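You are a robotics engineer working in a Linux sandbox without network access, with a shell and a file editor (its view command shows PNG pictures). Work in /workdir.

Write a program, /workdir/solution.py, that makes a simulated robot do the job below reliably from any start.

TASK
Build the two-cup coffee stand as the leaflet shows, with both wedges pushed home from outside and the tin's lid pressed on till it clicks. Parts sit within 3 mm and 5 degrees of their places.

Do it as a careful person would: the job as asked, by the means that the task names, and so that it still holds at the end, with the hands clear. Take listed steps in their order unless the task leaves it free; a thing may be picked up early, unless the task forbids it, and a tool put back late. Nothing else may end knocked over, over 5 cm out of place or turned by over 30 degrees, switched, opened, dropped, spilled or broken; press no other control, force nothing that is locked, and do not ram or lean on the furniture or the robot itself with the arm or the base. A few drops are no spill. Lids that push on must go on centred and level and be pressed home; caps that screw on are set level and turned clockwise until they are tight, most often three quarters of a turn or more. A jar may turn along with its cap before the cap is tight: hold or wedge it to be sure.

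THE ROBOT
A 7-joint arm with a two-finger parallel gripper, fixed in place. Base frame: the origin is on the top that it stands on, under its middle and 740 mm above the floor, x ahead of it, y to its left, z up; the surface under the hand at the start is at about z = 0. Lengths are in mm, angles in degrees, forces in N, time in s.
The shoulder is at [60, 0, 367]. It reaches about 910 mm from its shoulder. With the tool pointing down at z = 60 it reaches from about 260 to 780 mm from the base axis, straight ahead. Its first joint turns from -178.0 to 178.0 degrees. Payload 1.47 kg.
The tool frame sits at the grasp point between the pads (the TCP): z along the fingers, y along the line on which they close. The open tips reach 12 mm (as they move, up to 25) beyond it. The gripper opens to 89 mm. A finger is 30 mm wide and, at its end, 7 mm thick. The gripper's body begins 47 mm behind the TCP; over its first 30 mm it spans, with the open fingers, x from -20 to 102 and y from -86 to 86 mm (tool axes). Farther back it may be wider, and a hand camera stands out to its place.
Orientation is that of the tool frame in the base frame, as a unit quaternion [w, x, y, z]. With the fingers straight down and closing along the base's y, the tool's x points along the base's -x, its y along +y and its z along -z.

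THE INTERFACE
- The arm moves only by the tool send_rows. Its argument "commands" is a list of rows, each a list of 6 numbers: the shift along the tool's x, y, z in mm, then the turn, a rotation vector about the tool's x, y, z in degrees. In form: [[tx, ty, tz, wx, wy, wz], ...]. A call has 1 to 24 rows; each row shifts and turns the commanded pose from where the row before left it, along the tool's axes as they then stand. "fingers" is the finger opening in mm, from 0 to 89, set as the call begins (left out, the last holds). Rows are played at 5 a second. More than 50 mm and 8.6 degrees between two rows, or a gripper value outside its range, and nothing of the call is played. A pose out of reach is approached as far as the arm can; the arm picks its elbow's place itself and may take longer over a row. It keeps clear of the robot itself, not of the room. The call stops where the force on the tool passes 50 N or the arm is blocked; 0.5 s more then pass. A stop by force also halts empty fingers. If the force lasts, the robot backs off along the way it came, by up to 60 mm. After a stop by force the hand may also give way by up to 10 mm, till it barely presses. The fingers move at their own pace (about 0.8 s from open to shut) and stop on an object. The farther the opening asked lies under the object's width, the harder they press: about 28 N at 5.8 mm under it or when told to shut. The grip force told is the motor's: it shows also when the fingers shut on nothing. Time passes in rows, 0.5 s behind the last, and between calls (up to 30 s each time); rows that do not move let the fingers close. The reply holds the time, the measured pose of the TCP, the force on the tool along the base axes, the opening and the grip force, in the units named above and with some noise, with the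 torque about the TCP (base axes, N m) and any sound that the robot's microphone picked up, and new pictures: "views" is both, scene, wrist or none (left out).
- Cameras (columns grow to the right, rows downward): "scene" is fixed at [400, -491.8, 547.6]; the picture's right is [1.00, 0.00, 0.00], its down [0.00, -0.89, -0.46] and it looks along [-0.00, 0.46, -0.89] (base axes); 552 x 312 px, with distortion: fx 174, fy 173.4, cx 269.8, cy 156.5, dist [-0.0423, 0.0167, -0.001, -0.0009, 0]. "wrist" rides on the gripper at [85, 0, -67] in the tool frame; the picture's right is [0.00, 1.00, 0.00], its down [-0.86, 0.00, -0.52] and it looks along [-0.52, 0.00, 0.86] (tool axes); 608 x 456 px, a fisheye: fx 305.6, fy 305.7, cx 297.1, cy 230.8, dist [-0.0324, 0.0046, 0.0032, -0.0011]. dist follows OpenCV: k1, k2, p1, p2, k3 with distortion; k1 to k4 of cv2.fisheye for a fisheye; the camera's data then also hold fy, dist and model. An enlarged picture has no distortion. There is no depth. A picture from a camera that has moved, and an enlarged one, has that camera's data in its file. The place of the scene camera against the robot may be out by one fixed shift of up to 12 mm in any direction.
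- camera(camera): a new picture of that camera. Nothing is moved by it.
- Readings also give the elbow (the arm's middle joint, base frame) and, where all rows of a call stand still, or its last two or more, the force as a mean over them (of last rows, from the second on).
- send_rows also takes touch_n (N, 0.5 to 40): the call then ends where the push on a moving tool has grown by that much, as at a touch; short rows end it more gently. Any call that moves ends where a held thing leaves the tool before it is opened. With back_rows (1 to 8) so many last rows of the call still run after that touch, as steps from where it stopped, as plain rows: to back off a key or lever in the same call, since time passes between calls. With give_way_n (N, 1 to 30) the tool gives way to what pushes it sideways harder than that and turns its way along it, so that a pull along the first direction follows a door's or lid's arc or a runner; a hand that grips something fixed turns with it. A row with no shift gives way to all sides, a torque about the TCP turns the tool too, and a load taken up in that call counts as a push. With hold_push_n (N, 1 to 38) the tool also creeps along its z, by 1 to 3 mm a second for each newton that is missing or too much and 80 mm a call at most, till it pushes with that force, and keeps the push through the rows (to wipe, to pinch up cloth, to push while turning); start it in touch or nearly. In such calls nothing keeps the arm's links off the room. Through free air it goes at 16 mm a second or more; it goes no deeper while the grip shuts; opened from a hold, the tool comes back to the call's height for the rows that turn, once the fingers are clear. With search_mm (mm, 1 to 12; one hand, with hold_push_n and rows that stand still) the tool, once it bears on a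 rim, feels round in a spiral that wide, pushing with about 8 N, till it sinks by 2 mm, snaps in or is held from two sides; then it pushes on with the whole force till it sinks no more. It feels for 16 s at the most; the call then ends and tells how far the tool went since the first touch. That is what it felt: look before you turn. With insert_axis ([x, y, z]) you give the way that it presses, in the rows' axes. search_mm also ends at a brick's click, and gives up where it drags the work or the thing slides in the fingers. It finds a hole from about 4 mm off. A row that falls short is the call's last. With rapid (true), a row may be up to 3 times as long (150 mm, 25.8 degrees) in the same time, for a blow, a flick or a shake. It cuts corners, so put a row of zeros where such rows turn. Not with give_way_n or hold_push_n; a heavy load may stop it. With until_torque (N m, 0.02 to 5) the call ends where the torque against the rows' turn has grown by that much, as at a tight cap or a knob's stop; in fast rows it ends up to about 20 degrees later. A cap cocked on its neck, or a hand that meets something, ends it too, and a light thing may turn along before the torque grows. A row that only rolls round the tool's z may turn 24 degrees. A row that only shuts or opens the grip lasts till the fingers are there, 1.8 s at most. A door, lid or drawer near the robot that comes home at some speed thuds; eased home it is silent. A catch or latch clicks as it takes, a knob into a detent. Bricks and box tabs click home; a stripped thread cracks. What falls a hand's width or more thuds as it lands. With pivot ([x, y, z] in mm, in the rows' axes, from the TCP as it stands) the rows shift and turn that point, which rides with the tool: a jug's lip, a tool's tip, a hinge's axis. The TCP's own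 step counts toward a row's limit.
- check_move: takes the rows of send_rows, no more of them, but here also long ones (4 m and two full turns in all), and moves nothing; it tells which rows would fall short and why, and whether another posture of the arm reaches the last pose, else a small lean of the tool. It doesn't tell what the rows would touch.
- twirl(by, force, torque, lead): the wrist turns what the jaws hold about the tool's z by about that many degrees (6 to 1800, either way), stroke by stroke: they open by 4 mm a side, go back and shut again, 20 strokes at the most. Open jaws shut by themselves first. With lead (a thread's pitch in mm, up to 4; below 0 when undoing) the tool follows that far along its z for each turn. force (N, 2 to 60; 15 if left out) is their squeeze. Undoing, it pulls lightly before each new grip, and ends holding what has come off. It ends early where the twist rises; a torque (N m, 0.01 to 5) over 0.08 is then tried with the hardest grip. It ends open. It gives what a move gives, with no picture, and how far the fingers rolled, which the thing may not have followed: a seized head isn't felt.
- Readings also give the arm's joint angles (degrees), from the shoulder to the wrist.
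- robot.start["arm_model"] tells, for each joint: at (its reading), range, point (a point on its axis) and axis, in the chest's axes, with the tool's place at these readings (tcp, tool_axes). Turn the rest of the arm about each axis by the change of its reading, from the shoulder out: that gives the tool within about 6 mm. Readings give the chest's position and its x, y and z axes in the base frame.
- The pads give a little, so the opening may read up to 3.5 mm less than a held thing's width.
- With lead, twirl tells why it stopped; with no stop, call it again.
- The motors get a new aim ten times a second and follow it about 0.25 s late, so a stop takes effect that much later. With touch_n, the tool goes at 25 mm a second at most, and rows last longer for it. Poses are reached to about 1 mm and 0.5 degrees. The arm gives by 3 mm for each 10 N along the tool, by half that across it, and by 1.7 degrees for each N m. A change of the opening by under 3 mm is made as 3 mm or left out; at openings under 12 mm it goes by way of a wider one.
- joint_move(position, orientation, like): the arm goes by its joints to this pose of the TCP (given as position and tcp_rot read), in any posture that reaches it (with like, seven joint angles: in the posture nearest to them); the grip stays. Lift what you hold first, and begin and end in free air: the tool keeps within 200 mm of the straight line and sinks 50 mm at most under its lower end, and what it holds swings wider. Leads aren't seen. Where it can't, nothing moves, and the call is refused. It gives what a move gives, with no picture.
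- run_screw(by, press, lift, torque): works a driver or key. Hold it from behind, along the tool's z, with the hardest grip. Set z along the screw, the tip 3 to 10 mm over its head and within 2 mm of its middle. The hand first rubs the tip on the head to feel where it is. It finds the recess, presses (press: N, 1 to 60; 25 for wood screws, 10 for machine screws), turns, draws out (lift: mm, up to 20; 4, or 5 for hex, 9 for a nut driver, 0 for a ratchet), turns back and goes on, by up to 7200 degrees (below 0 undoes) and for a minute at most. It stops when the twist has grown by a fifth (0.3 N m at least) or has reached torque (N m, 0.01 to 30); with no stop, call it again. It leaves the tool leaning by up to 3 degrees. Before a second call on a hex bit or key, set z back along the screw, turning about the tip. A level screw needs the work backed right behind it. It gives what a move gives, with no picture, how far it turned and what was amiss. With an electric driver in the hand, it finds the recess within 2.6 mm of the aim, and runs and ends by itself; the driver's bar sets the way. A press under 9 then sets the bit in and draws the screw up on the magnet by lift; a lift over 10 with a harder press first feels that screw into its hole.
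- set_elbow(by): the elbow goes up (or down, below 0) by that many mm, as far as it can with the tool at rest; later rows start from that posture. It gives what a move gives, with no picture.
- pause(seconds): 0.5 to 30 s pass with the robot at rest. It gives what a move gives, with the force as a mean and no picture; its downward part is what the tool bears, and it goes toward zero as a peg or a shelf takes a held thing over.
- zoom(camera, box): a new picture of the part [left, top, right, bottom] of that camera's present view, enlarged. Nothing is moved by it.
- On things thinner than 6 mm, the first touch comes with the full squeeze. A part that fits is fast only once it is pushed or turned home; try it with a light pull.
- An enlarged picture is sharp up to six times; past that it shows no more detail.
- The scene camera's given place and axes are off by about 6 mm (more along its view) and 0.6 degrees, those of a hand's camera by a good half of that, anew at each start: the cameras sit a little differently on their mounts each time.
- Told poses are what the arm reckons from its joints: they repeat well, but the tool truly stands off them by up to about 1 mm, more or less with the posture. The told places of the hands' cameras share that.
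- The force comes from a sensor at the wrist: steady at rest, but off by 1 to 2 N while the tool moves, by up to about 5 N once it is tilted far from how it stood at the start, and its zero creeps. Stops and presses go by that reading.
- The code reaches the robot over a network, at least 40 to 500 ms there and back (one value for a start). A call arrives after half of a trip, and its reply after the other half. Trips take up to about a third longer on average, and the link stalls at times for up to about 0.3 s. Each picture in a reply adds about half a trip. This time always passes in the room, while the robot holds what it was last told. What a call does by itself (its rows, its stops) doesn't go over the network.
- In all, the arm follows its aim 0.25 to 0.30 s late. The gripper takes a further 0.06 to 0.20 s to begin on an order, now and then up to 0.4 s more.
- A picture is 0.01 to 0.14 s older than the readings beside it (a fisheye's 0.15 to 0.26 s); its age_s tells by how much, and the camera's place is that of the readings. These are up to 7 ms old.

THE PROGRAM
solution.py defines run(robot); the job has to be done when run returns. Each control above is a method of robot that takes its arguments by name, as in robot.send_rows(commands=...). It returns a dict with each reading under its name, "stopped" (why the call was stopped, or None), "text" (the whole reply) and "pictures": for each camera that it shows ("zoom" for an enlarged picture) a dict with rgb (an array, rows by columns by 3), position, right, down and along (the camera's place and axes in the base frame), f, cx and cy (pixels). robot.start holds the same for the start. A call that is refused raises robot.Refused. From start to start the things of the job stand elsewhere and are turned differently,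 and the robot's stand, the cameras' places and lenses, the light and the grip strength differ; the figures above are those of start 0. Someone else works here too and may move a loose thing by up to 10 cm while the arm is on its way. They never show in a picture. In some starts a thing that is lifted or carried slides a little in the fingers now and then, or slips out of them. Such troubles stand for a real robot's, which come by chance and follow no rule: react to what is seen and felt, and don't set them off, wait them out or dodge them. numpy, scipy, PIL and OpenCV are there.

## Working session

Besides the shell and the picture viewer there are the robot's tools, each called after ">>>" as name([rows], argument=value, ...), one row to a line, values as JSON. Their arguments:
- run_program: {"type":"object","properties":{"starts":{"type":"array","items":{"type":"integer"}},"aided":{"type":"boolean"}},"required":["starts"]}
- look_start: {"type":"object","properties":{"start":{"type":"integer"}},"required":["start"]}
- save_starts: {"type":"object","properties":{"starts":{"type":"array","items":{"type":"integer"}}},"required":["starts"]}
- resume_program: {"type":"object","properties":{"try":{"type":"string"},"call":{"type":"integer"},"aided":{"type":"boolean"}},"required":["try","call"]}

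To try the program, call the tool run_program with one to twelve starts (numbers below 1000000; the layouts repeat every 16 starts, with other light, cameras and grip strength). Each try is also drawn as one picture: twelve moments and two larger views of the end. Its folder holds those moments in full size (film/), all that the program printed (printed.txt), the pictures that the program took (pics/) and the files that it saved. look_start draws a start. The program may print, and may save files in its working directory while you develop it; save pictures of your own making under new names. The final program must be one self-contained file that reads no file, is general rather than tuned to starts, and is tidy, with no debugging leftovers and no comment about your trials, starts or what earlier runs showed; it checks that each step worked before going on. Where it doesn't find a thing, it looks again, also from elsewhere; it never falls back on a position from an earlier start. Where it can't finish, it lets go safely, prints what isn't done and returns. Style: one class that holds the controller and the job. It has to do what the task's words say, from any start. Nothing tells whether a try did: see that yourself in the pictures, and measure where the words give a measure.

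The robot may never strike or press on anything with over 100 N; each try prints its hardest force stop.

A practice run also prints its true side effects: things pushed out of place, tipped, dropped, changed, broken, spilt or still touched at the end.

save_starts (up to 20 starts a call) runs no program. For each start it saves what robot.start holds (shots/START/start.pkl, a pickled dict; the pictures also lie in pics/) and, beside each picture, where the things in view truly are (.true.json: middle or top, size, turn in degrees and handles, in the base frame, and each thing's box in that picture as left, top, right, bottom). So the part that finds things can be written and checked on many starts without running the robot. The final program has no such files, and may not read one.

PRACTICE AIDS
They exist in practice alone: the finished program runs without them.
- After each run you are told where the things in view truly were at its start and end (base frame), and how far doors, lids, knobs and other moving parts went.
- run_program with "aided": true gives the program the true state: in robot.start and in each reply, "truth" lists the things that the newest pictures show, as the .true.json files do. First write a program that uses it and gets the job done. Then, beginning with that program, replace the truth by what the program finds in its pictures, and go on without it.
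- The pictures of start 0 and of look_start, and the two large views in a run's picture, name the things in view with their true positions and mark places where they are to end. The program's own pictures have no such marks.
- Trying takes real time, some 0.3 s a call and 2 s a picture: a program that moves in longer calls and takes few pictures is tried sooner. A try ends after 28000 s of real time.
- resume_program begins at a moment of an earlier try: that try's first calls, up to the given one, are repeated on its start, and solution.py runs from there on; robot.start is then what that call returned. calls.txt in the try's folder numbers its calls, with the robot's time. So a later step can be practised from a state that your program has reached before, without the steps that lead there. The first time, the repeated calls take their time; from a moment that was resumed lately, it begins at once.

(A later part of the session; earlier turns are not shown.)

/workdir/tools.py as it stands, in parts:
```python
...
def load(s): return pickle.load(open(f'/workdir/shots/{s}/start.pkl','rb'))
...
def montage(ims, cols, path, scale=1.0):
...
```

```bash
cd /workdir && cat src/c_class.py
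```

```text
class CoffeeStand:
    """The controller and the job."""

    def __init__(self, robot):
        self.robot = robot
        model = robot.start["arm_model"]
        chest = np.array(robot.start["chest position"], float)
        self.arm = Record(axes=unit(np.array(model["axis"], float)), points=np.array(model["point"]) + chest,
                          at=np.array(model["at"]), limits=np.array(model["range"]), tool=pose(*(model["tcp"] + chest)))
        self.arm.tool[:3, :3] = Rotation.from_matrix(np.array(model["tool_axes"]).T).as_matrix()
        self.note(robot.start)
        self.aim = self.tool
        self.fisheye = robot.start["pictures"]["wrist"]
        self.mounts = [inv(self.tool) @ camera_pose(self.fisheye)]
        self.camera_error = np.zeros(6)
        self.things = [self.thing("robot", pose())]
        self.base = None
        self.held = None

    @staticmethod
    def thing(kind, T, loose=False):
        return Record(kind=kind, shape=SHAPES[kind], T=T, loose=loose, place=None)

    # ------------------------------------------------------------ the arm's reach

    def forward(self, joints):
        """The tool's pose at these joint angles, and a point on each joint's axis and its direction."""
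        T, points, axes = np.eye(4), [], []
        turns = Rotation.from_rotvec(self.arm.axes * (joints - self.arm.at)[:, None], degrees=True).as_matrix()
        for axis, point, turn in zip(self.arm.axes, self.arm.points, turns):
            points.append(apply(T, point))
            axes.append(T[:3, :3] @ axis)
            link = np.eye(4)
            link[:3, :3], link[:3, 3] = turn, point - turn @ point
            T = T @ link
        return T @ self.arm.tool, np.array(points), np.array(axes)

    def posture(self, T):
        """Joint angles for a pose, with the elbow up and room left at every joint; None where there are none."""
        low, high = self.arm.limits.T
        wrist = apply(T, [0, 0, -247]) - SHOULDER
        bearing = np.degrees(np.arctan2(wrist[1], wrist[0]))
        joints = np.array([bearing, 0, 0, 125, 0, 45, wrap(bearing + 90 - yaw_of(T @ pose(yaw=90)) + 180)])
        joints = np.clip(joints, low + 10, high - 10)
        for _ in range(40):
            tool, points, axes = self.forward(joints)
            error = np.r_[T[:3, 3] - tool[:3, 3], 3.5 * untwist(T @ inv(tool))[3:]]
            jacobian = np.radians(np.vstack([np.cross(axes, tool[:3, 3] - points).T, 200 * axes.T]))
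            wish = np.array([*joints[:2], 0, *joints[3:6], np.clip(joints[6], low[6] + 25, high[6] - 25)])
            weight = np.where(wish != joints, 0.01, 0)
            step = np.linalg.solve(jacobian.T @ jacobian + np.diag(weight + 0.004),
                                   jacobian.T @ error + weight * (wish - joints))
            joints = np.clip(joints + step * min(1, 20 / np.abs(step).max()), low, high)
            if np.abs(step).max() < 0.2:
                break
        roomy = (np.minimum(joints - low, high - joints) > [10, 10, 10, 6, 60, 10, 12]).all()
        unfolded = norm((points[5] - SHOULDER)[:2]) > 145 and joints[3] > 44
        return joints if roomy and unfolded and norm(error) < 2 else None

    def within_reach(self, T):
        """The pose, moved to or from the shoulder as far as the arm needs."""
        outward = unit((T[:3, 3] - SHOULDER) * [1, 1, 0])
        if norm((T[:3, 3] - SHOULDER)[:2]) > 450:
            outward = -outward
        for way in range(0, 200, 15):
            if self.posture(shifted(T, way * outward)) is not None:
                return shifted(T, way * outward)
        return None

    def room(self, shape, T, others, enough=25):
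        """The least gap between a shape and the other things."""
        for other in others:
            enough = gap(shape, T, other.shape, other.T, enough)
        return enough

    def others(self, *parts):
        return [thing for thing in self.things if not any(thing is part for part in parts)]

    # ------------------------------------------------------------ moves

    def note(self, reply):
        w, x, y, z = reply["tcp_rot"]
        self.tool = pose(*reply["position"])
        self.tool[:3, :3] = Rotation.from_quat([x, y, z, w]).as_matrix()
        self.width = reply["gripper_width"]
        self.force = np.array(reply["force"], float)
        self.reply = reply

    def send(self, rows, **options):
        self.note(self.robot.send_rows(commands=rows, **options))
        self.carry_along()

    def carry_along(self):
        """Keeps the held part's pose up to date, and notices when it has left the fingers."""
        if self.held:
            self.held.part.T = self.tool @ self.held.T
            if self.width < self.held.width - max(2.5, 0.3 * self.held.width):
                part, self.held, self.aim = self.held.part, None, self.tool
                raise RuntimeError(f"the {part.kind} slipped out of the fingers")

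    def move(self, goal, touch=None, pace=40):
        """Moves straight to the goal, with touch only till the push has grown by so much. True if it got there."""
        start, rows = self.aim, rows_along(self.aim, goal, pace) + [[0.0] * 6]
        for first in range(0, len(rows), 24):
            self.send(rows[first:first + 24], **({"touch_n": touch} if touch else {}))
            if self.reply["stopped"] or norm(self.tool[:3, 3] - goal[:3, 3]) > 6 and first + 24 >= len(rows):
                way = goal[:3, 3] - start[:3, 3]
                self.aim = between(start, goal, np.clip((self.tool - start)[:3, 3] @ way / (way @ way + 1e-9), 0, 1))
                if norm((self.aim - self.tool)[:3, 3]) > 3:
                    self.aim = self.tool
                return False
        self.aim = goal
        return True

    def go(self, goal, touch=None, pace=40):
        """A move through what should be free air."""
        start = self.aim
        if not self.move(goal, touch, pace):
            reason = self.reply["stopped"] or "out of reach"
            self.move(shifted(self.aim, 15 * unit((start - goal)[:3, 3])))
            raise RuntimeError(f"a move ended early: {reason}")

    def feasible(self, rows):
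        return "fall short" not in self.robot.check_move(commands=rows)["text"]

    def fingers(self, opening):
        self.send([[0.0] * 6] * 2, fingers=float(np.clip(opening, 0, 89)))

    def hang(self, T):
        """How far the hand and what it holds reach below the TCP."""
        points = hand_shape(20).corners
        if self.held:
            points = np.vstack([points, apply(self.held.T, self.held.part.shape.corners)])
        return T[2, 3] - apply(T, points)[:, 2].min()

    def travel(self, goal):
        """Goes to a pose in free air, over everything that stands near the way."""
        start, way = self.aim[:2, 3], (goal - self.aim)[:2, 3]
        height = 120.0
        for thing in self.others(self.things[0], self.held and self.held.part):
            middle = apply(thing.T, thing.shape.middle)[:2]
            nearest = start + way * np.clip((middle - start) @ way / (way @ way + 1e-9), 0, 1)
            if norm(middle - nearest) < 170 + thing.shape.radius:
                height = max(height, apply(thing.T, thing.shape.corners)[:, 2].max())
        height += 35 + max(self.hang(self.aim), self.hang(goal))
        up, over = (self.within_reach(raised(T, max(0, height - T[2, 3]))) for T in (self.aim, goal))
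        if over is None:
            raise RuntimeError("a pose is out of reach")
        if up is not None and up[2, 3] > self.aim[2, 3] + 1:
            self.go(up)
        self.swing(over)
        if norm(over - goal) > 0.01:
            self.go(goal)

    def swing(self, goal, tries=2):
        """Goes by the joints; where the arm finds no way, in two halves."""
        x, y, z, w = Rotation.from_matrix(goal[:3, :3]).as_quat()
        joints = self.posture(goal)
        if joints is None:
            raise RuntimeError("a pose is out of reach")
        try:
            self.note(self.robot.joint_move(position=goal[:3, 3].tolist(), orientation=[w, x, y, z], like=joints.tolist()))
        except self.robot.Refused as refusal:
            if norm((goal - self.aim)[:3, 3]) < 250 and self.feasible(rows_along(self.aim, goal, 150)):
                self.go(goal, pace=30)
                return
            if not tries:
                raise RuntimeError(f"the arm finds no way: {refusal}") from None
            half = self.forward((joints + self.reply["joint angles"]) / 2)[0]
            half = self.within_reach(raised(half, max(0, min(goal[2, 3], self.aim[2, 3]) - half[2, 3])))
            if half is not None:
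                self.swing(half, tries - 1)
            self.swing(goal, tries - 1)
            return
        self.aim = self.tool if self.reply["stopped"] else goal
        self.carry_along()
        if self.reply["stopped"]:
            raise RuntimeError(f"a move ended early: {self.reply['stopped']}")

    # ------------------------------------------------------------ looking

    def mount(self):
        """Where the camera is told to be on the tool."""
        return twist(np.mean([untwist(mount) for mount in self.mounts], axis=0))

    def snap(self, centre=None, radius=None):
        """A picture of the wrist camera: the whole, or enlarged to show so much round a point."""
        if centre is None:
            picture = self.robot.camera(camera="wrist")["pictures"]["wrist"]
        else:
            camera = self.tool @ self.mount() @ twist(self.camera_error)
            height, width = self.fisheye["rgb"].shape[:2]
            half = np.clip(self.fisheye["f"] * np.arctan(radius / norm(centre - camera[:3, 3])), 30, 200)
            u, v = np.clip(project(self.fisheye, camera, centre), half, [width - 1 - half, height - 1 - half])
            corners = [int(u - half), int(v - half), int(u + half), int(v + half)]
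            picture = self.robot.zoom(camera="wrist", box=corners)["pictures"]["zoom"]
        told = camera_pose(picture)
        return Record(lens=picture, rgb=picture["rgb"], log=np.log(picture["rgb"].astype(np.float32) + 25), told=told,
                      camera=told @ twist(self.camera_error), tool=self.tool, width=self.width)

    def close_up(self, part, margin=8):
        return self.snap(apply(part.T, part.shape.middle), part.shape.radius + margin)

    def viewpoint(self, point, yaw, lean, distance):
        """The tool's pose that shows a point from so far, a little over the picture's middle."""
        T = pointing_down(yaw, lean)
        sight = (T @ self.mount())[:3, :3] @ [0, -0.17, 0.985]
        return shifted(T, point - distance * sight - apply(T, self.mount()[:3, 3]))

    def overlook(self, point, side=0):
        """Takes the camera high over a point of the table, with side more from one side."""
        offset = point - SHOULDER
        bearing, reach = np.degrees(np.arctan2(offset[1], offset[0])), norm(offset[:2])
        lean = np.interp(reach, [150, 450, 800], [10, -15, -40]) if not side else np.interp(reach, [500, 800], [0, -20])
        goal = self.viewpoint(point, bearing + 180 + side, lean, 330)
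        goal = self.within_reach(raised(goal, max(0, 285 - goal[2, 3])))
        if goal is None:
            raise RuntimeError("a viewpoint is out of reach")
        self.travel(goal)

    def blockers(self, part, view):
        hand = hand_shape(round(view.width + (2 if self.held else 0)), False)
        return [(hand, view.tool, 1.5)] + [(other.shape, other.T, 0.7) for other in self.others(part)[1:]]

    def fit(self, part, T, views, frame, spread, doubts=(1.5, 1, 0.7, 0.5, 0.35, 0.3), calibrate=False):
        """Moves a pose till the part's edges lie on those of the views; gives it and the share of edges that do.

        The pose changes in the axes of frame, in each of its six ways by about spread at most.
        """
        start, change, error = T, np.zeros(6), self.camera_error.copy()
        stiffness = 1 / np.maximum(np.r_[spread, np.array([8, 8, 8, 1, 1, 1]) * calibrate], 1e-4) ** 2
        for turn, doubt in enumerate(doubts):
            if turn % 3 == 0:
                outlines = [outline(part.shape, T, view, self.blockers(part, view)) for view in views]
            slopes, offsets, weights = [], [], []
            for view, (points, across, along) in zip(views, outlines):
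                if len(points) < 12:
                    continue
                points, across, along = apply(T, points), across @ T[:3, :3].T, along @ T[:3, :3].T
                offset, weight = edge_offsets(view, points, across, along, doubt)
                slopes.append(np.hstack([sign * lever @ about[:3, :3] for sign, about in ((1, frame), (-1, view.camera))
                                         for lever in (across, np.radians(np.cross(points - about[:3, 3], across)))]))
                offsets.append(offset)
                weights.append(weight * 400 / len(points))
            if not slopes:
                return start, 0.0
            slopes, offsets, weights = np.vstack(slopes), np.concatenate(offsets), np.concatenate(weights)
            step = np.zeros(12)
            for _ in range(4):
                trust = weights / (1 + ((offsets - slopes @ step) / (0.5 * doubt)) ** 2)
                step = np.linalg.solve(slopes.T @ (slopes * trust[:, None]) + np.diag(stiffness),
                                       slopes.T @ (trust * offsets) - stiffness * np.r_[change, error * calibrate])
            change += step[:6]
            T = frame @ twist(change) @ inv(frame) @ start
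            if calibrate:
                self.camera_error = error = error + step[6:]
                for view in views:
                    view.camera = view.told @ twist(error)
        return T, np.mean((np.abs(offsets - slopes @ step) < 0.4) & (weights > 0))

    def search(self, part, view, frame, reach, turns):
        """The likeliest few poses of a part that may have shifted in frame's xy plane and turned about its z."""
        distance = norm(apply(part.T, part.shape.middle) - view.camera[:3, 3])
        maps, scale = edge_maps(view, distance / view.lens["f"])
        steps = np.arange(-reach, reach + 0.1, 1.0)
        shifts = np.stack(np.meshgrid(steps, steps), -1).reshape(-1, 2)
        found = []
        for turn in turns:
            T = frame @ pose(yaw=turn) @ inv(frame) @ part.T
            points, across, _ = outline(part.shape, T, view, self.blockers(part, view))
            if len(points) < 12:
                continue
            every = 1 + len(points) // 200
            points, across = apply(T, points[::every]), across[::every] @ T[:3, :3].T
            pixels = project(view.lens, view.camera, points)
            normal, by_x, by_y = (project(view.lens, view.camera, points + way) - pixels
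                                  for way in (across, frame[:3, 0], frame[:3, 1]))
            direction = np.round(np.arctan2(normal[:, 1], normal[:, 0]) * 8 / np.pi).astype(int) % 8
            moved = (pixels + 0.5 + shifts[:, None, :1] * by_x + shifts[:, None, 1:] * by_y) * scale
            u, v = np.moveaxis(np.clip(moved, 0, np.array(maps.shape[:0:-1]) - 1).astype(int), -1, 0)
            scores = maps[direction, v, u].mean(1) - 0.04 * norm(shifts, axis=1) / reach
            for _ in range(2):
                best = scores.argmax()
                found.append((scores[best], shifted(T, frame[:3, :2] @ shifts[best])))
                scores[norm(shifts - shifts[best], axis=1) < 2.5] = -1
        return [T for _, T in sorted(found, key=lambda pair: -pair[0])[:4]]

    def measure(self, part, view, reach=5, turns=(0,), spread=(3, 3, 0, 0, 0, 3), frame=None):
        """Updates a part's pose from a view. False if its edges are not there."""
        frame = pose(*apply(part.T, part.shape.middle)) if frame is None else frame
        starts = [part.T] + (self.search(part, view, frame, reach, turns) if reach else [])
        fits = [self.fit(part, T, [view], frame, spread) for T in starts]
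        T, share = max(fits, key=lambda fit: fit[1] + 0.03 * (fit is fits[0]))
        self.last_fit = Record(T=T, share=share)
        if share < 0.45:
            return False
        part.T = T
        return True

    def calibrate(self):
        """Finds how the camera truly sits on the hand, from views of the base all round."""
        base, views = self.base, []
        offset = base.T[:3, 3] - SHOULDER
        bearing = np.degrees(np.arctan2(offset[1], offset[0]))
        for side, lean, distance in ((-125, -20, 330), (-50, 0, 350), (15, 20, 380), (115, -15, 340)):
            goal = self.within_reach(self.viewpoint(base.T[:3, 3], bearing + 180 + side, lean, distance))
            if goal is None:
                continue
            self.travel(goal)
            views += [self.snap(apply(base.T, [0, y, 0]), 112) for y in (-80, 80)]
            self.mounts.append(inv(self.tool) @ views[-1].told)
        base.T, share = self.fit(base, base.T, views, base.T, (20, 20, 0.2, 0, 0, 5),
                                 (5, 5, 4, 3, 3, 2, 2, 1.5, 1, 1, 0.7, 0.5, 0.4, 0.3, 0.3), calibrate=True)
        self.last_fit = Record(T=base.T, share=share)
        if share < 0.45:
            raise RuntimeError("the camera could not be calibrated on the base")
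```

```bash
cd /workdir && cat src/d_job.py
```

```text
    # ------------------------------------------------------------ planning

    def hover(self, T):
        """The pose from which the hand comes down to T."""
        return self.within_reach(T @ pose(z=-85))

    def grip_room(self, grip, T, others, opening=None):
        """The room that the hand has at the tool pose T and on its way there; below 0 where it cannot get there."""
        opened, shut = hand_shape(opening or grip.opening), hand_shape(grip.width)
        if apply(T, shut.corners)[:, 2].min() < 1 or apply(T, opened.pieces[-3])[:, 2].min() < 8:
            return -1
        if self.posture(T) is None or self.posture(T @ pose(z=-25)) is None or self.hover(T) is None:
            return -1
        room = self.room(opened, T, others)
        for shape, at in ((shut, T), (opened, T @ pose(z=-25)), (opened, self.hover(T))):
            if room > 0:
                room = self.room(shape, at, others, room)
        return room

    def strain(self, T):
        """A cost for a wrist that is wound far round."""
        return max(0, abs(self.posture(T)[6]) - 60) / 25

    def spins(self, part, grip):
        """The turn about its own axis that a part is best put in with, or None if the hand has no room there."""
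        options = []
        for spin in range(0, 360, 30) if part.kind in ROUND else (0,):
            T = self.base.T @ part.place @ pose(yaw=spin) @ grip.T
            over = raised(T, 60)
            if part.kind == "wedge":
                T, over = (shifted(at, -back * (self.base.T @ part.place)[:3, 0]) for at, back in ((T, 18), (over, 50)))
            room = self.grip_room(grip, T, self.others(part), grip.width + 6)
            if room > 0.3 and self.posture(over) is not None:
                options.append((self.strain(T) - min(room, 12), spin))
        return min(options)[1] if options else None

    def choose_grip(self, part, refused, to_place=True):
        """The best grip for a part where it lies now."""
        best, least = None, np.inf
        for number, grip in enumerate(grips_for(part.kind)):
            if grip.cost >= least:
                break
            if number in refused:
                continue
            room = self.grip_room(grip, part.T @ grip.T, self.others(part))
            if room < 1:
                continue
            cost = grip.cost + 2 * max(0, 10 - room) + self.strain(part.T @ grip.T)
            if cost < least:
                grip.number = number
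                grip.spin = self.spins(part, grip) if grip.final and to_place else None
                cost += 30 * (grip.final and to_place and grip.spin is None)
            if cost < least:
                best, least = grip, cost
        if best is None:
            raise RuntimeError(f"the hand has no room to take the {part.kind}")
        return best

    def free_spot(self, part, grip):
        """A pose on the table, near the part, where it can be put with this grip and taken again with a final one."""
        others = self.others(part)
        to_come = others + [self.thing(kind, self.base.T @ place) for kind, place in STEPS]
        dragged = part.kind == "board"
        spots = np.stack(np.meshgrid(np.arange(-300, 700, 20), np.arange(-800, 800, 20)), -1).reshape(-1, 2)
        spots = spots[(depth_outside(np.c_[spots, 0 * spots[:, 0]], self.table if dragged else self.field) < 0)
                      & (norm(spots - SHOULDER[:2], axis=1) > (230 if dragged else 400))
                      & (norm(spots - SHOULDER[:2], axis=1) < 620)]
        spots = spots[np.argsort(norm(spots - part.T[:2, 3], axis=1))]
        finals = [final for final in grips_for(part.kind) if final.final and not final.lean]
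        turns = (0, 10, -10, 20, -20) if dragged else sorted(range(-150, 181, 30), key=abs)
        for wanted in (8, 3) if dragged else (45, 25, 12):
            for spot in spots:
                for turn in turns:
                    T = pose(*spot, 0, yaw_of(part.T) + turn)
                    if self.room(part.shape, T, to_come, wanted) < wanted:
                        if dragged:
                            continue
                        break
                    if dragged and min(self.room(part.shape, between(part.T, T, share), others) for share in (.3, .6)) < 2:
                        continue
                    if (self.grip_room(grip, T @ grip.T, others) > min(wanted, 10) - 2
                            and any(self.grip_room(final, T @ final.T, to_come) > min(wanted, 20) - 2 for final in finals)):
                        return T
        raise RuntimeError(f"there is no free spot for the {part.kind}")

    # ------------------------------------------------------------ taking

    def pick(self, part, to_place=True):
        """Takes a part and lifts it clear; gives the grip."""
        refused = set()
        for _ in range(6):
            grip = self.choose_grip(part, refused, to_place)
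            planned = part.T
            self.fingers(grip.opening)
            self.travel(self.hover(part.T @ grip.T))
            if not self.measure(part, self.close_up(part, 14), reach=8):
                self.find_again(part)
                continue
            if norm((part.T - planned)[:3, 3]) > 6:
                continue
            T = part.T @ grip.T
            rows = rows_along(self.aim, T @ pose(z=-25), 20) + rows_along(T @ pose(z=-25), T, 13)
            if not self.feasible(rows):
                refused.add(grip.number)
                continue
            hover = self.aim
            if self.move(T @ pose(z=-25), touch=4) and self.move(T, touch=4) and self.grasp(part, grip):
                return grip
            self.fingers(grip.opening)
            self.move(self.aim @ pose(z=-25))
            self.move(hover)
        raise RuntimeError(f"the {part.kind} could not be taken")

    def grasp(self, part, grip):
        """Shuts the fingers on the part if it is still between them."""
        planned = part.T
        if not self.measure(part, self.close_up(part), reach=0, spread=(1, 1, 0, 0, 0, 1)):
            return False
        if norm((part.T - planned)[:3, 3]) > 2.5:
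            return False
        self.fingers(0)
        if not grip.width - 5.5 < self.width < grip.width + 2.5:
            return False
        in_hand = inv(self.tool) @ part.T
        in_hand[1, 3] -= (in_hand @ grip.T)[1, 3]
        self.held = Record(part=part, T=in_hand, width=self.width, grip=grip)
        return True

    def lift(self, part):
        """Draws the held part out of where it stands and backs away with it."""
        height = 12 if part.loose else {"sock": 100, "upright": 26, "rail": 20}.get(part.kind, 26)
        part.loose = True
        self.go(raised(self.aim, height), pace=8)
        self.go(self.hover(self.aim) if self.held.grip.lean > 0 else self.within_reach(raised(self.aim, 60)), pace=25)

    def measure_held(self):
        """Measures how the part sits in the fingers."""
        part, grip = self.held.part, self.held.grip
        pads = self.tool @ pose(z=tip_reach(grip.width) - 8, roll=90)
        view = self.close_up(part)
        if self.measure(part, view, reach=5, turns=(0, -3, 3), spread=(2, 2, 0.3, 0.3, 0.3, 2), frame=pads):
            self.held.T = inv(self.tool) @ part.T
            return True
        return False

    def release(self):
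        """Lets go, and takes the hand back along the fingers."""
        grip, self.held = self.held.grip, None
        self.fingers(grip.width + 7)
        self.go(self.aim @ pose(z=-25), pace=12)
        self.fingers(grip.opening)
        self.go(self.within_reach(self.aim @ pose(z=-55)))

    def fetch(self, part, grip):
        """Sets the part just taken down at a free spot."""
        spot = self.free_spot(part, grip)
        goal = spot @ inv(self.held.T)
        if part.kind == "board":
            self.go(raised(goal, 0.5), pace=8)
        else:
            self.lift(part)
            self.travel(self.hover(goal))
            self.measure_held()
            goal = spot @ inv(self.held.T)
            self.go(goal @ pose(z=-25), touch=4)
            self.go(raised(goal, 4), touch=4)
            self.move(raised(goal, -0.5), touch=3, pace=1.5)
        self.release()
        part.T = pose(*part.T[:2, 3], 0, yaw_of(part.T))

    # ------------------------------------------------------------ putting in

    def placed(self, kind, near):
        """The parts of a kind that are on the stand, the nearest to a pose first."""
        parts = [thing for thing in self.things if thing.kind == kind and thing.place is not None]
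        return sorted(parts, key=lambda part: norm((part.place - near)[:3, 3]))

    def seat_of(self, part):
        """Where a part has to go, measured on what it goes into."""
        kind, nominal = part.kind, self.base.T @ part.place
        if kind in ("rail", "board"):
            return nominal
        holder = {"cup": "dish", "lid": "tin", "wedge": "upright", "crest": "board", "collar": "board",
                  "sock": "collar"}.get(kind)
        if holder is None:
            self.measure(self.base, self.snap(nominal[:3, 3], 85), reach=0, spread=(1, 1, 0, 0, 0, 0.1), frame=nominal)
            return self.base.T @ part.place
        holder = self.placed(holder, part.place)[0]
        self.measure(holder, self.snap(nominal[:3, 3], 60), reach=0, spread=(1, 1, 0, 0, 0, 0.1), frame=nominal)
        seat = holder.T @ inv(holder.place) @ part.place
        return shifted(nominal, (seat - nominal)[:3, 3]) if holder.kind in ROUND else seat

    def put(self, part, grip):
        """Carries the held part to its seat, feels it in and presses it home."""
        fit, spin = FITS[part.kind], pose(yaw=grip.spin)
        seat = self.base.T @ part.place @ spin
        self.travel(raised(seat, fit.depth + 45) @ inv(self.held.T))
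        self.measure_held()
        self.go(raised(seat, fit.depth + 14) @ inv(self.held.T), touch=4)
        seat = self.seat_of(part) @ spin
        self.measure_held()
        self.feel_in(part, seat)
        self.press(fit.push)
        self.release()
        part.T = seat
        self.measure(part, self.close_up(part), spread=(2, 2, 1, 1, 1, 2))

    def feel_in(self, part, seat):
        """Lowers the held part; where it catches on a rim, lifts it a little and tries beside that."""
        fit = FITS[part.kind]
        goal, level, steps = seat @ inv(self.held.T), fit.depth, (9, 6, 4, 2)
        for beside in SEARCH:
            for height in steps:
                self.go(raised(goal, level + height), touch=6)
                miss = apply(seat, [*beside, fit.lead]) - apply(part.T, [0, 0, fit.lead])
                goal = shifted(goal, 0.6 * miss * [1, 1, 0])
            self.move(raised(goal, -2), touch=4, pace=2 if level < 20 else 3.5)
            level, steps = (part.T - seat)[2, 3], (2.5, 1.5)
            if level < fit.inside:
                return
        raise RuntimeError(f"the {part.kind} does not go in")

    def press(self, push):
        """Presses down till the push has grown by so much."""
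        self.move(raised(self.aim, -0.6 * push - 8), touch=push, pace=1 + push / 30)

    def put_wedge(self, part, grip):
        """Slides the held wedge's tip into its hole, as far as it goes freely."""
        seat = self.base.T @ part.place
        self.travel(seat @ pose(-46, 0, 50) @ inv(self.held.T))
        self.measure_held()
        self.go(seat @ pose(-46, 0, 12) @ inv(self.held.T), touch=4)
        seat = self.seat_of(part)
        self.measure_held()
        for beside in (0, 1.5, -1.5, 3, -3):
            self.go(seat @ pose(-43, beside, 1.2) @ inv(self.held.T), touch=4)
            self.move(seat @ pose(-24, beside, 1.2) @ inv(self.held.T), touch=3, pace=2.5)
            if (inv(seat) @ part.T)[0, 3] > -27:
                break
        else:
            raise RuntimeError("the wedge does not go in")
        self.release()
        part.T = seat @ pose(-24)
        self.measure(part, self.close_up(part), reach=8, spread=(2, 1, 1, 1, 1, 2))
        self.squeeze_home(part, seat)

    def squeeze_home(self, part, seat):
        """Squeezes a wedge home against its tenon, since a plain push would slide the whole stand.

        At first the hand leans, so that the outer finger pushes low and the wedge's tip does not dive.
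        """
        def astride(opening, lean, slack=0):
            sine, cosine = np.sin(np.radians(lean)), np.cos(np.radians(lean))
            height = 4 if lean else 14
            outer_tip = pose(18 + slack - (opening - (23.5 - height) * sine) / cosine, 0, height, pitch=-lean)
            return seat @ outer_tip @ pose(opening / 2) @ attitude @ pose(z=-tip_reach(opening))

        def squeeze(lean, till):
            for _ in range(12):
                before, goal = self.width, astride(max(self.width - 4, 34), lean)
                self.send(rows_along(self.aim, goal, 40) + [[0.0] * 6], fingers=before - (7 if lean else 9))
                self.aim = goal
                if self.width < till or before - self.width < 0.5:
                    return

        attitude = pointing_down(yaw_of(inv(seat) @ self.aim) + 180)
        self.fingers(80)
        self.go(raised(astride(80, 11, 4), 30))
        self.go(astride(80, 11, 4), touch=4)
        self.go(astride(80, 11, 1))
        squeeze(11, 49)
        self.fingers(self.width + 6)
        self.go(astride(self.width, 0, 2))
        squeeze(0, 35)
        self.fingers(0)
        print("SQ", self.width, self.reply["finger_force"])
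        self.fingers(self.width + 10)
        self.go(raised(self.aim, 65))
        part.T = seat
        self.measure(part, self.close_up(part), spread=(2, 1, 1, 1, 1, 2))

    # ------------------------------------------------------------ the job

    def install(self, kind, place):
        parts = [thing for thing in self.things if thing.kind == kind and thing.place is None]
        part = min(parts, key=lambda thing: norm((thing.T - self.base.T @ place)[:2, 3]))
        part.place = place
        for _ in range(3):
            grip = self.pick(part)
            if grip.spin is None:
                self.fetch(part, grip)
                continue
            self.lift(part)
            (self.put_wedge if kind == "wedge" else self.put)(part, grip)
            return

    def clear_wedges(self):
        """Takes the wedges away from where the growing stand would leave the hand no room."""
        for wedge in [thing for thing in self.things if thing.kind == "wedge"]:
            self.fetch(wedge, self.pick(wedge, to_place=False))

    def build(self):
        self.survey()
        for number, (kind, place) in enumerate(STEPS):
            if number == 2:
                self.clear_wedges()
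            self.install(kind, place)

    def map_table(self):
        """Notes where there is known to be table: among all the things, and among the loose small ones."""
        self.table, self.field = (
            np.insert(ConvexHull(np.vstack([ring(40, 0, *thing.T[:2, 3], 8)[:, :2] for thing in things])).equations, 2, 0, 1)
            for things in (self.things[1:], [thing for thing in self.things if thing.loose and thing.kind != "board"]))
```

```bash
cd /workdir && cat src/dev.py src/dev_aided.py; cat tools.py sheet.py offline.py; cat src/z_run.py
```

```text
import pickle, os, time, traceback
np.set_printoptions(precision=2, suppress=True, linewidth=220)
NAMES = {"dish": "drip dish", "cup": "enamel cup", "upright": "stand upright", "wedge": "locking wedge", "collar": "brass collar",
         "sock": "flannel coffee sock", "rail": "name rail", "board": "stand top board", "crest": "painted crest", "scoop": "wooden coffee scoop"}


def six(T):
    return np.r_[T[:3, 3], Rotation.from_matrix(T[:3, :3]).as_euler("ZYX", degrees=True)]


class Spy:
    def __init__(s, robot):
        s.r = robot; s.start = robot.start; s.Refused = robot.Refused; s.n = RESUME[1] if RESUME else 0; s.truth = None

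    def __getattr__(s, name):
        def call(**k):
            try: rep = getattr(s.r, name)(**k)
            except s.Refused as e:
                print("   REFUSED", name, str(e)[:150], np.round(k.get("position", 0)), np.round(k.get("like", 0))); raise
            finally: s.n += 1
            if rep.get("truth"): s.truth = rep["truth"]
            extra = {a: b for a, b in rep.items() if a not in ("stopped", "text", "t", "position", "tcp_rot", "force", "moment", "gripper_width", "finger_force", "joint angles", "elbow", "chest position", "chest axes", "pictures", "truth", "mean force", "joints allow a turn about the tool's z of")}
            if name == "check_move":
                if "short" in rep["text"]: print("   check:", rep["text"][:250], list(rep))
            elif "position" in rep and (VERBOSE or rep["stopped"] or extra or "hold_push_n" in k):
                opts = {a: b for a, b in k.items() if a in ("touch_n", "hold_push_n", "search_mm", "fingers")}
                print(f"   #{s.n} t{rep['t']} {name[:5]} {opts} p{rep['position']} F{rep['force']} w{rep['gripper_width']}/{rep['finger_force']} q{np.round(rep['joint angles']).astype(int).tolist()}", (rep["stopped"] or "")[:75], {a: b for a, b in extra.items() if not a.startswith("stopped")} or "")
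            return rep
        return call


class Dev(CoffeeStand):
    count = 0

    def snap(self, *a, **k):
        v = super().snap(*a, **k)
        self.count += 1; v.number = self.count
        if SAVE:
            d = dict(vars(v)); d.pop("log"); d["lens"] = {a: b for a, b in v.lens.items() if a != "rgb"}
            d["rgb"] = cv2.imencode(".jpg", v.rgb[..., ::-1], [cv2.IMWRITE_JPEG_QUALITY, 97, cv2.IMWRITE_JPEG_SAMPLING_FACTOR, cv2.IMWRITE_JPEG_SAMPLING_FACTOR_444])[1]
            d["things"] = [(t.kind, t.T, t.place) for t in self.things]; d["held"] = bool(self.held); d["truth"] = self.robot.truth
            pickle.dump(d, open(f"v{self.count:03d}.pkl", "wb"))
        return v

    def measure(self, part, view, *a, **k):
        was = part.T; t = time.process_time()
        ok = super().measure(part, view, *a, **k)
        T = self.last_fit.T
        rel = k.get("frame") if self.held and self.held.part is part else None
        d = untwist(inv(rel) @ T @ inv(was) @ rel) if rel is not None else untwist(inv(was) @ T)
        print(f" v{view.number} {'held ' if rel is not None else ''}{part.kind} {'ok' if ok else 'MISS'} {self.last_fit.share:.2f} at {six(T)} d {d} ({time.process_time() - t:.1f}s)")
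        if SAVE:
            im = np.ascontiguousarray((255 * (view.rgb / 255.) ** 0.7).astype(np.uint8)[..., ::-1])
            P = outline(part.shape, T, view, self.blockers(part, view))[0]
            for uv in project(view.lens, view.camera, apply(T, P)):
                cv2.circle(im, tuple(int(x * 16) for x in uv), 14, (0, 255, 0) if ok else (255, 0, 255), -1, cv2.LINE_AA, 4)
            cv2.putText(im, f"v{view.number} {part.kind} {self.last_fit.share:.2f}", (5, 22), 0, 0.7, (0, 255, 255), 2)
            cv2.imwrite(f"f{view.number:03d}{part.kind}.jpg", im)
            pickle.dump(dict(kind=part.kind, was=was, T=T, index=[t is part for t in self.things].index(True), a=a, k=k), open(f"f{view.number:03d}{part.kind}.pkl", "wb"))
        return ok

    def choose_grip(self, part, *a, **k):
        g = super().choose_grip(part, *a, **k)
        print(f" grip {part.kind} #{g.number} lean {g.lean} yaw {wrap(yaw_of(part.T @ g.T) + 180):.0f} spin {g.spin} room {self.grip_room(g, part.T @ g.T, self.others(part)):.1f}")
        return g

    def free_spot(self, part, *a):
        t = time.process_time(); T = super().free_spot(part, *a); print(" spot", six(T), round(time.process_time() - t, 1)); return T

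    def calibrate(self):
        super().calibrate(); print(" cal", self.camera_error, six(self.base.T), round(self.last_fit.share, 2))

    def press(self, *a, **k):
        if self.held: print("  before press", six(inv(self.base.T @ self.held.part.place) @ self.held.part.T), a, k)
        r = super().press(*a, **k)
        
        if self.held: print("  after press", six(inv(self.base.T @ self.held.part.place) @ self.held.part.T))
        return r

    def checkpoint(self, name):
        state = {a: b for a, b in vars(self).items() if a not in ("robot", "reply", "fisheye")}
        shapes = [t.shape for t in self.things]
        for t in self.things: t.shape = None
        pickle.dump(state, open(f"state{self.robot.n}.pkl", "wb"))
        for t, s in zip(self.things, shapes): t.shape = s
        print(f"== {name}: call {self.robot.n} t {self.reply['t']} cpu {time.process_time():.0f}")

    def survey(self):
        seen = []
        for p in ((300, -250, 0), (280, 60, 0), (230, -560, 0)):
            self.overlook(np.array(p, float)); self.snap(); seen.append(self.robot.truth)
        L = LAYOUT
        base = self.thing("base", pose(315 + 3, -250 + L - 3, BASE_TOP, 1)); self.base = base; self.things.append(base)
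        self.calibrate()
        found = {}
        for p in ((280, 60, 0), (150, -150, 0), (150, -400, 0), (280, -600, 0)):
            self.overlook(np.array(p, float) + [0, L, 0]); self.snap(); seen.append(self.robot.truth)
            self.snap(np.array(p, float) + [0, L, 0], 110); seen.append(self.robot.truth)
        for tr in seen:
            for t in tr: found[(t["name"], tuple(np.round(t["centre"][:2], -1)))] = t
        print(sorted(k[0] for k in found))
        for t in found.values():
            kind = [k for k in SHAPES if t["name"].split()[-1] == k]
            if not kind or kind[0] == "base": continue
            kind = kind[0]; T = pose(*t["centre"][:2], 0, t["yaw"] + (0 if kind == "wedge" else 90))
            T = T @ pose(*(-SHAPES[kind].middle * [1, 1, 0]))
            T[2, 3] = {"scoop": 5, "upright": 22.5, "rail": 12, "crest": 24.5, "sock": 110}.get(kind, 0)
            self.things.append(self.thing(kind, T, T[2, 3] == 0))
        for kind, xy in EXTRA:
            if not any(t.kind == kind for t in self.things): self.things.append(self.thing(kind, pose(*xy), True))
        self.things += [self.thing("parts rack", pose(375, 95 + L, 12)), self.thing("sock rack", pose(460, -585 + L, 110))]
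        self.map_table()
        print([t.kind for t in self.things])

    def find_again(self, part):
        raise RuntimeError("lost " + part.kind)

    def build(self):
        if RESUME:
            vars(self).update(pickle.loads(STATE))
            for t in self.things: t.shape = SHAPES[t.kind]
        else:
            self.survey(); self.next = 0
        todo = [(k, p) for k, p in STEPS[:2]] + [("clear", None)] + STEPS[2:]
        while self.next < min(len(todo), STOP):
            kind, place = todo[self.next]
            self.fingers(self.width)
            self.checkpoint(f"{self.next} {kind}")
            if kind == "clear": self.clear_wedges()
            else: self.install(kind, place)
            self.next += 1
        self.fingers(self.width)
        self.checkpoint("end")


def run(robot):
    spy = Spy(robot)
    if RESUME:
        spy.start = dict(robot.start, pictures={"wrist": dict(LENS, rgb=np.zeros((456, 608, 3), np.uint8))})
    d = Dev(spy)
    try: d.build()
    except Exception: traceback.print_exc(file=__import__("sys").stdout)
import pickle, json, numpy as np, cv2
def load(s): return pickle.load(open(f'/workdir/shots/{s}/start.pkl','rb'))
def truth(s):
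    return json.load(open(f'/workdir/shots/{s}/pics/000_wrist.true.json'))['things']
def montage(ims, cols, path, scale=1.0):
    ims=[cv2.resize(i,None,fx=scale,fy=scale,interpolation=cv2.INTER_AREA if scale<1 else cv2.INTER_CUBIC) if scale!=1 else i for i in ims]
    h=max(i.shape[0] for i in ims); w=max(i.shape[1] for i in ims)
    rows=(len(ims)+cols-1)//cols
    out=np.zeros((rows*h,cols*w,3),np.uint8)
    for k,i in enumerate(ims):
        if i.ndim==2: i=np.dstack([i]*3)
        out[(k//cols)*h:(k//cols)*h+i.shape[0],(k%cols)*w:(k%cols)*w+i.shape[1]]=i
    cv2.imwrite(path,out[...,::-1])
def pk(path): return pickle.load(open(path,'rb'))
def proj(p,P):
    P=np.asarray(P,float)-p['position']
    x,y,z=P@p['right'],P@p['down'],P@p['along']
    if p.get('model')=='fisheye':
        r=np.hypot(x,y)+1e-9; th=np.arctan2(r,z); k=p['dist']
        td=th*(1+k[0]*th**2+k[1]*th**4+k[2]*th**6+k[3]*th**8)
        return np.stack([p['f']*td*x/r+p['cx'],p['fy']*td*y/r+p['cy']],-1)
    x=x/z;y=y/z
    if p.get('model')=='radial':
        k=p['dist']; r2=x*x+y*y; g=1+k[0]*r2+k[1]*r2**2+k[4]*r2**3
        x,y=x*g+2*k[2]*x*y+k[3]*(r2+2*x*x),y*g+k[2]*(r2+2*y*y)+2*k[3]*x*y
    return np.stack([p['f']*x+p['cx'],p.get('fy',p['f'])*y+p['cy']],-1)
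def ray(p,uv):
    uv=np.asarray(uv,float)
    x=(uv[...,0]-p['cx'])/p['f']; y=(uv[...,1]-p['cy'])/p.get('fy',p['f'])
    if p.get('model')=='fisheye':
        td=np.hypot(x,y)+1e-9; th=td.copy(); k=p['dist']
        for _ in range(10): th=td/(1+k[0]*th**2+k[1]*th**4+k[2]*th**6+k[3]*th**8)
        x,y,z=x/td*np.sin(th),y/td*np.sin(th),np.cos(th)
    else: z=np.ones_like(x)
    d=x[...,None]*p['right']+y[...,None]*p['down']+z[...,None]*p['along']
    return d/np.linalg.norm(d,axis=-1,keepdims=True)
def hit(p,uv,z):
    d=ray(p,uv); return p['position']+d*((z-p['position'][2])/d[...,2])[...,None]
def plane(p,o,u,v,w,h,res):
    a,b=np.meshgrid(np.arange(int(w/res))*res,np.arange(int(h/res))*res)
    P=np.array(o,float)+a[...,None]*np.array(u,float)+b[...,None]*np.array(v,float)
    m=proj(p,P).astype(np.float32)
    ok=(m[...,0]>=1)&(m[...,1]>=1)&(m[...,0]<p['rgb'].shape[1]-2)&(m[...,1]<p['rgb'].shape[0]-2)
    return cv2.remap(p['rgb'],m[...,0],m[...,1],cv2.INTER_CUBIC),ok
def stitch(ps,o,u,v,w,h,res):
    out=None
    for p in ps:
        im,ok=plane(p,o,u,v,w,h,res)
        if out is None: out=im*0
        out[ok]=im[ok]
    return out
def save(path,im): cv2.imwrite(path,im[...,::-1] if im.ndim==3 else im)
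def grid(im,x0,y0,res,step=10,sx=1,sy=1,lab=2):
    im=im.copy(); ov=im.copy()
    for k in range(-100,100):
        u=int(round((k*step-x0)*sx/res)); v=int(round((k*step-y0)*sy/res))
        if 0<=u<im.shape[1]: cv2.line(ov,(u,0),(u,im.shape[0]),(0,255,255),1)
        if 0<=v<im.shape[0]: cv2.line(ov,(0,v),(im.shape[1],v),(0,255,255),1)
    im=cv2.addWeighted(im,0.8,ov,0.2,0)
    for k in range(-100,100,lab):
        u=int(round((k*step-x0)*sx/res)); v=int(round((k*step-y0)*sy/res))
        if 0<=u<im.shape[1]: cv2.putText(im,str(k*step),(u-12,12),0,0.4,(255,255,0),1)
        if 0<=v<im.shape[0]: cv2.putText(im,str(k*step),(0,v+4),0,0.4,(255,255,0),1)
    return im
def gam(a,g=0.7): return np.clip((a/255.)**g*255,0,255).astype(np.uint8)
import sys,glob,cv2
from tools import montage
d=glob.glob(f'runs/{int(sys.argv[1]):03d}_*')[0]; fs=[]
for a in sys.argv[2].split(','):
    if a[0].isdigit():
        lo,hi=(a.split('-')+[a])[:2]
        for n in range(int(lo),int(hi)+1): fs+=sorted(glob.glob(f'{d}/f{n:03d}*.jpg'))
    else: fs+=sorted(glob.glob(f'{d}/f*{a}.jpg'))
montage([cv2.imread(f)[...,::-1] for f in fs],int(sys.argv[3]) if len(sys.argv)>3 else 4,'tmp/a.png',float(sys.argv[4]) if len(sys.argv)>4 else 0.7)
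import sys,time,glob,json,pickle,os
src=''.join(open(f'/workdir/src/{f}').read() for f in ('a_geometry.py','b_vision.py','c_class.py','d_job.py'))
open('/workdir/tmp/core.py','w').write(src); sys.path.insert(0,'/workdir/tmp')
from core import *
import tools
np.set_printoptions(precision=2,suppress=True,linewidth=200)
def six(T): return np.r_[T[:3, 3], Rotation.from_matrix(T[:3, :3]).as_euler("ZYX", degrees=True)]
def layout(s):
    c=CoffeeStand(Record(start=tools.load(s))); L=100*(s==5); F={}
    for f in glob.glob(f'/workdir/shots/{s}/pics/*.true.json'):
        for t in json.load(open(f))['things']: F[(t['name'],tuple(t['centre']))]=t
    c.base=c.thing('base',pose(315,-250+L,BASE_TOP)); c.things.append(c.base)
    for t in F.values():
        kind=[k for k in SHAPES if t["name"].split()[-1]==k]
        if not kind or kind[0]=='base': continue
        kind=kind[0]; T=pose(*t["centre"][:2],0,t["yaw"]+(0 if kind=="wedge" else 90))@pose(*(-SHAPES[kind].middle*[1,1,0]))
        T[2,3]={"scoop":5,"upright":22.5,"rail":12,"crest":24.5,"sock":110}.get(kind,0)
        c.things.append(c.thing(kind,T,T[2,3]==0))
    c.things+=[c.thing("parts rack",pose(375,95+L,12)),c.thing("sock rack",pose(460,-585+L,110))]
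    c.map_table(); return c
def simulate(c,verbose=True):
    out=[]
    def take(part,to_place):
        for _ in range(3):
            try:
                g=c.choose_grip(part,set(),to_place)
                if g.spin is None:
                    room=c.grip_room(g,part.T@g.T,c.others(part)); t=time.time()
                    part.T=c.free_spot(part,g); out.append(f'{part.kind}[#{g.number} l{g.lean} r{room:.0f}->{part.T[0,3]:.0f},{part.T[1,3]:.0f} {time.time()-t:.0f}s]')
                    if not to_place: return
                else:
                    room=c.grip_room(g,part.T@g.T,c.others(part))
                    if g.lean or room<8 or (g.number and part.kind not in ROUND): out.append(f'{part.kind}(#{g.number} l{g.lean} r{room:.0f})')
                    part.T=c.base.T@part.place; return
            except RuntimeError as e:
                out.append(f'!!{e} {part.T[:2,3].round()}')
                if to_place: part.T=c.base.T@part.place
                return
    for n,(kind,place) in enumerate(STEPS):
        if n==2:
            for w in [t for t in c.things if t.kind=='wedge']: take(w,False)
        parts=[t for t in c.things if t.kind==kind and t.place is None]
        if not parts: c.things.append(c.thing(kind,c.base.T@place)); c.things[-1].place=place; continue
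        part=min(parts,key=lambda t:norm((t.T-c.base.T@place)[:2,3])); part.place=place; take(part,True)
    return ' '.join(out)
if __name__=='__main__':
    for s in range(16):
        t=time.time(); print(s,simulate(layout(s)),f'{time.time()-t:.0f}s',flush=True)


def run(robot):
    CoffeeStand(robot).build()
```

View /workdir/start0/pics/000_scene.png

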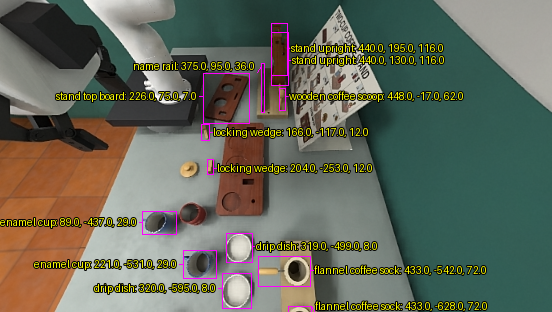

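```bash
cd /workdir && python -c "
from tools import *
ims=[]
for s in range(16):
    d=load(s); ims.append(d['pictures']['wrist']['rgb'])
    p=d['pictures']['scene']; print(s,d['position'],np.round(d['tcp_rot'],2),np.round(p['position']),np.round(p['along'],2),p['f'],p['rgb'].shape)
montage(ims,4,'tmp/a.png',0.62)
ims=[load(s)['pictures']['scene']['rgb'] for s in range(16)]
montage(ims,4,'tmp/b.png',0.75)
"; ls runs | tail -30; nproc; free -g
```

```text
0 [170.8, -328.7, 352.8] [0. 0. 1. 0.] [ 400. -492.  548.] [-0.    0.46 -0.89] 174.0 (312, 552, 3)
1 [296.1, -202.6, 314.9] [0. 0. 1. 0.] [ 395. -496.  547.] [-0.28  0.23 -0.93] 174.0 (312, 552, 3)
2 [304.2, -396.6, 296.2] [0. 0. 1. 0.] [ 396. -643.  548.] [-0.2  0.4 -0.9] 187.9 (312, 552, 3)
3 [323.5, -164.1, 302.1] [0. 0. 1. 0.] [ 394. -643.  708.] [-0.33  0.37 -0.87] 243.6 (312, 552, 3)
4 [387.0, -254.1, 356.7] [0. 0. 1. 0.] [  51. -642.  708.] [ 0.08  0.45 -0.89] 226.6 (312, 552, 3)
5 [280.1, -393.4, 297.9] [0. 0. 1. 0.] [224. 488. 551.] [ 0.22 -0.66 -0.71] 208.1 (312, 552, 3)
6 [211.2, -399.6, 317.8] [0. 0. 1. 0.] [ 393. -644.  708.] [-0.41  0.34 -0.85] 218.8 (312, 552, 3)
7 [452.0, -100.1, 284.5] [0. 0. 1. 0.] [ 225. -642.  548.] [ 0.27  0.44 -0.86] 174.0 (312, 552, 3)
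8 [462.6, -11.2, 275.8] [0. 0. 1. 0.] [  54. -494.  707.] [ 0.23  0.36 -0.9 ] 198.3 (312, 552, 3)
9 [407.8, -313.2, 276.1] [0. 0. 1. 0.] [  59. -497.  708.] [ 0.5   0.18 -0.85] 216.1 (312, 552, 3)
10 [441.1, -140.6, 325.8] [0. 0. 1. 0.] [ 229. -499.  708.] [ 0.51  0.07 -0.86] 174.0 (312, 552, 3)
11 [439.5, -161.4, 327.3] [0. 0. 1. 0.] [  55. -495.  707.] [ 0.28  0.29 -0.91] 193.2 (312, 552, 3)
12 [197.3, -452.6, 308.9] [0. 0. 1. 0.] [ 396. -643.  708.] [-0.21  0.4  -0.89] 267.7 (312, 552, 3)
13 [190.5, -310.8, 305.6] [0. 0. 1. 0.] [ 394. -643.  708.] [-0.32  0.38 -0.87] 251.0 (312, 552, 3)
14 [444.4, -130.0, 318.7] [0. 0. 1. 0.] [ 224. -497.  706.] [ 0.23  0.18 -0.96] 193.8 (312, 552, 3)
15 [143.4, -330.5, 357.6] [ 0.  0.  1. -0.] [ 224. -644.  707.] [ 0.24  0.34 -0.91] 218.2 (312, 552, 3)
002_start1
003_start0
004_start0
005_start0
006_start0
007_start0
008_start3
009_start0
010_start0
011_start0
012_start0
013_start0
014_start0
015_start0
016_start0
017_start0
018_start0
019_start0
020_start0
021_start0
022_start0
023_start0
024_start0
2
               total        used        free      shared  buff/cache   available
Mem:               3           0           3           0           0           3
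Swap:              0           0           0
```

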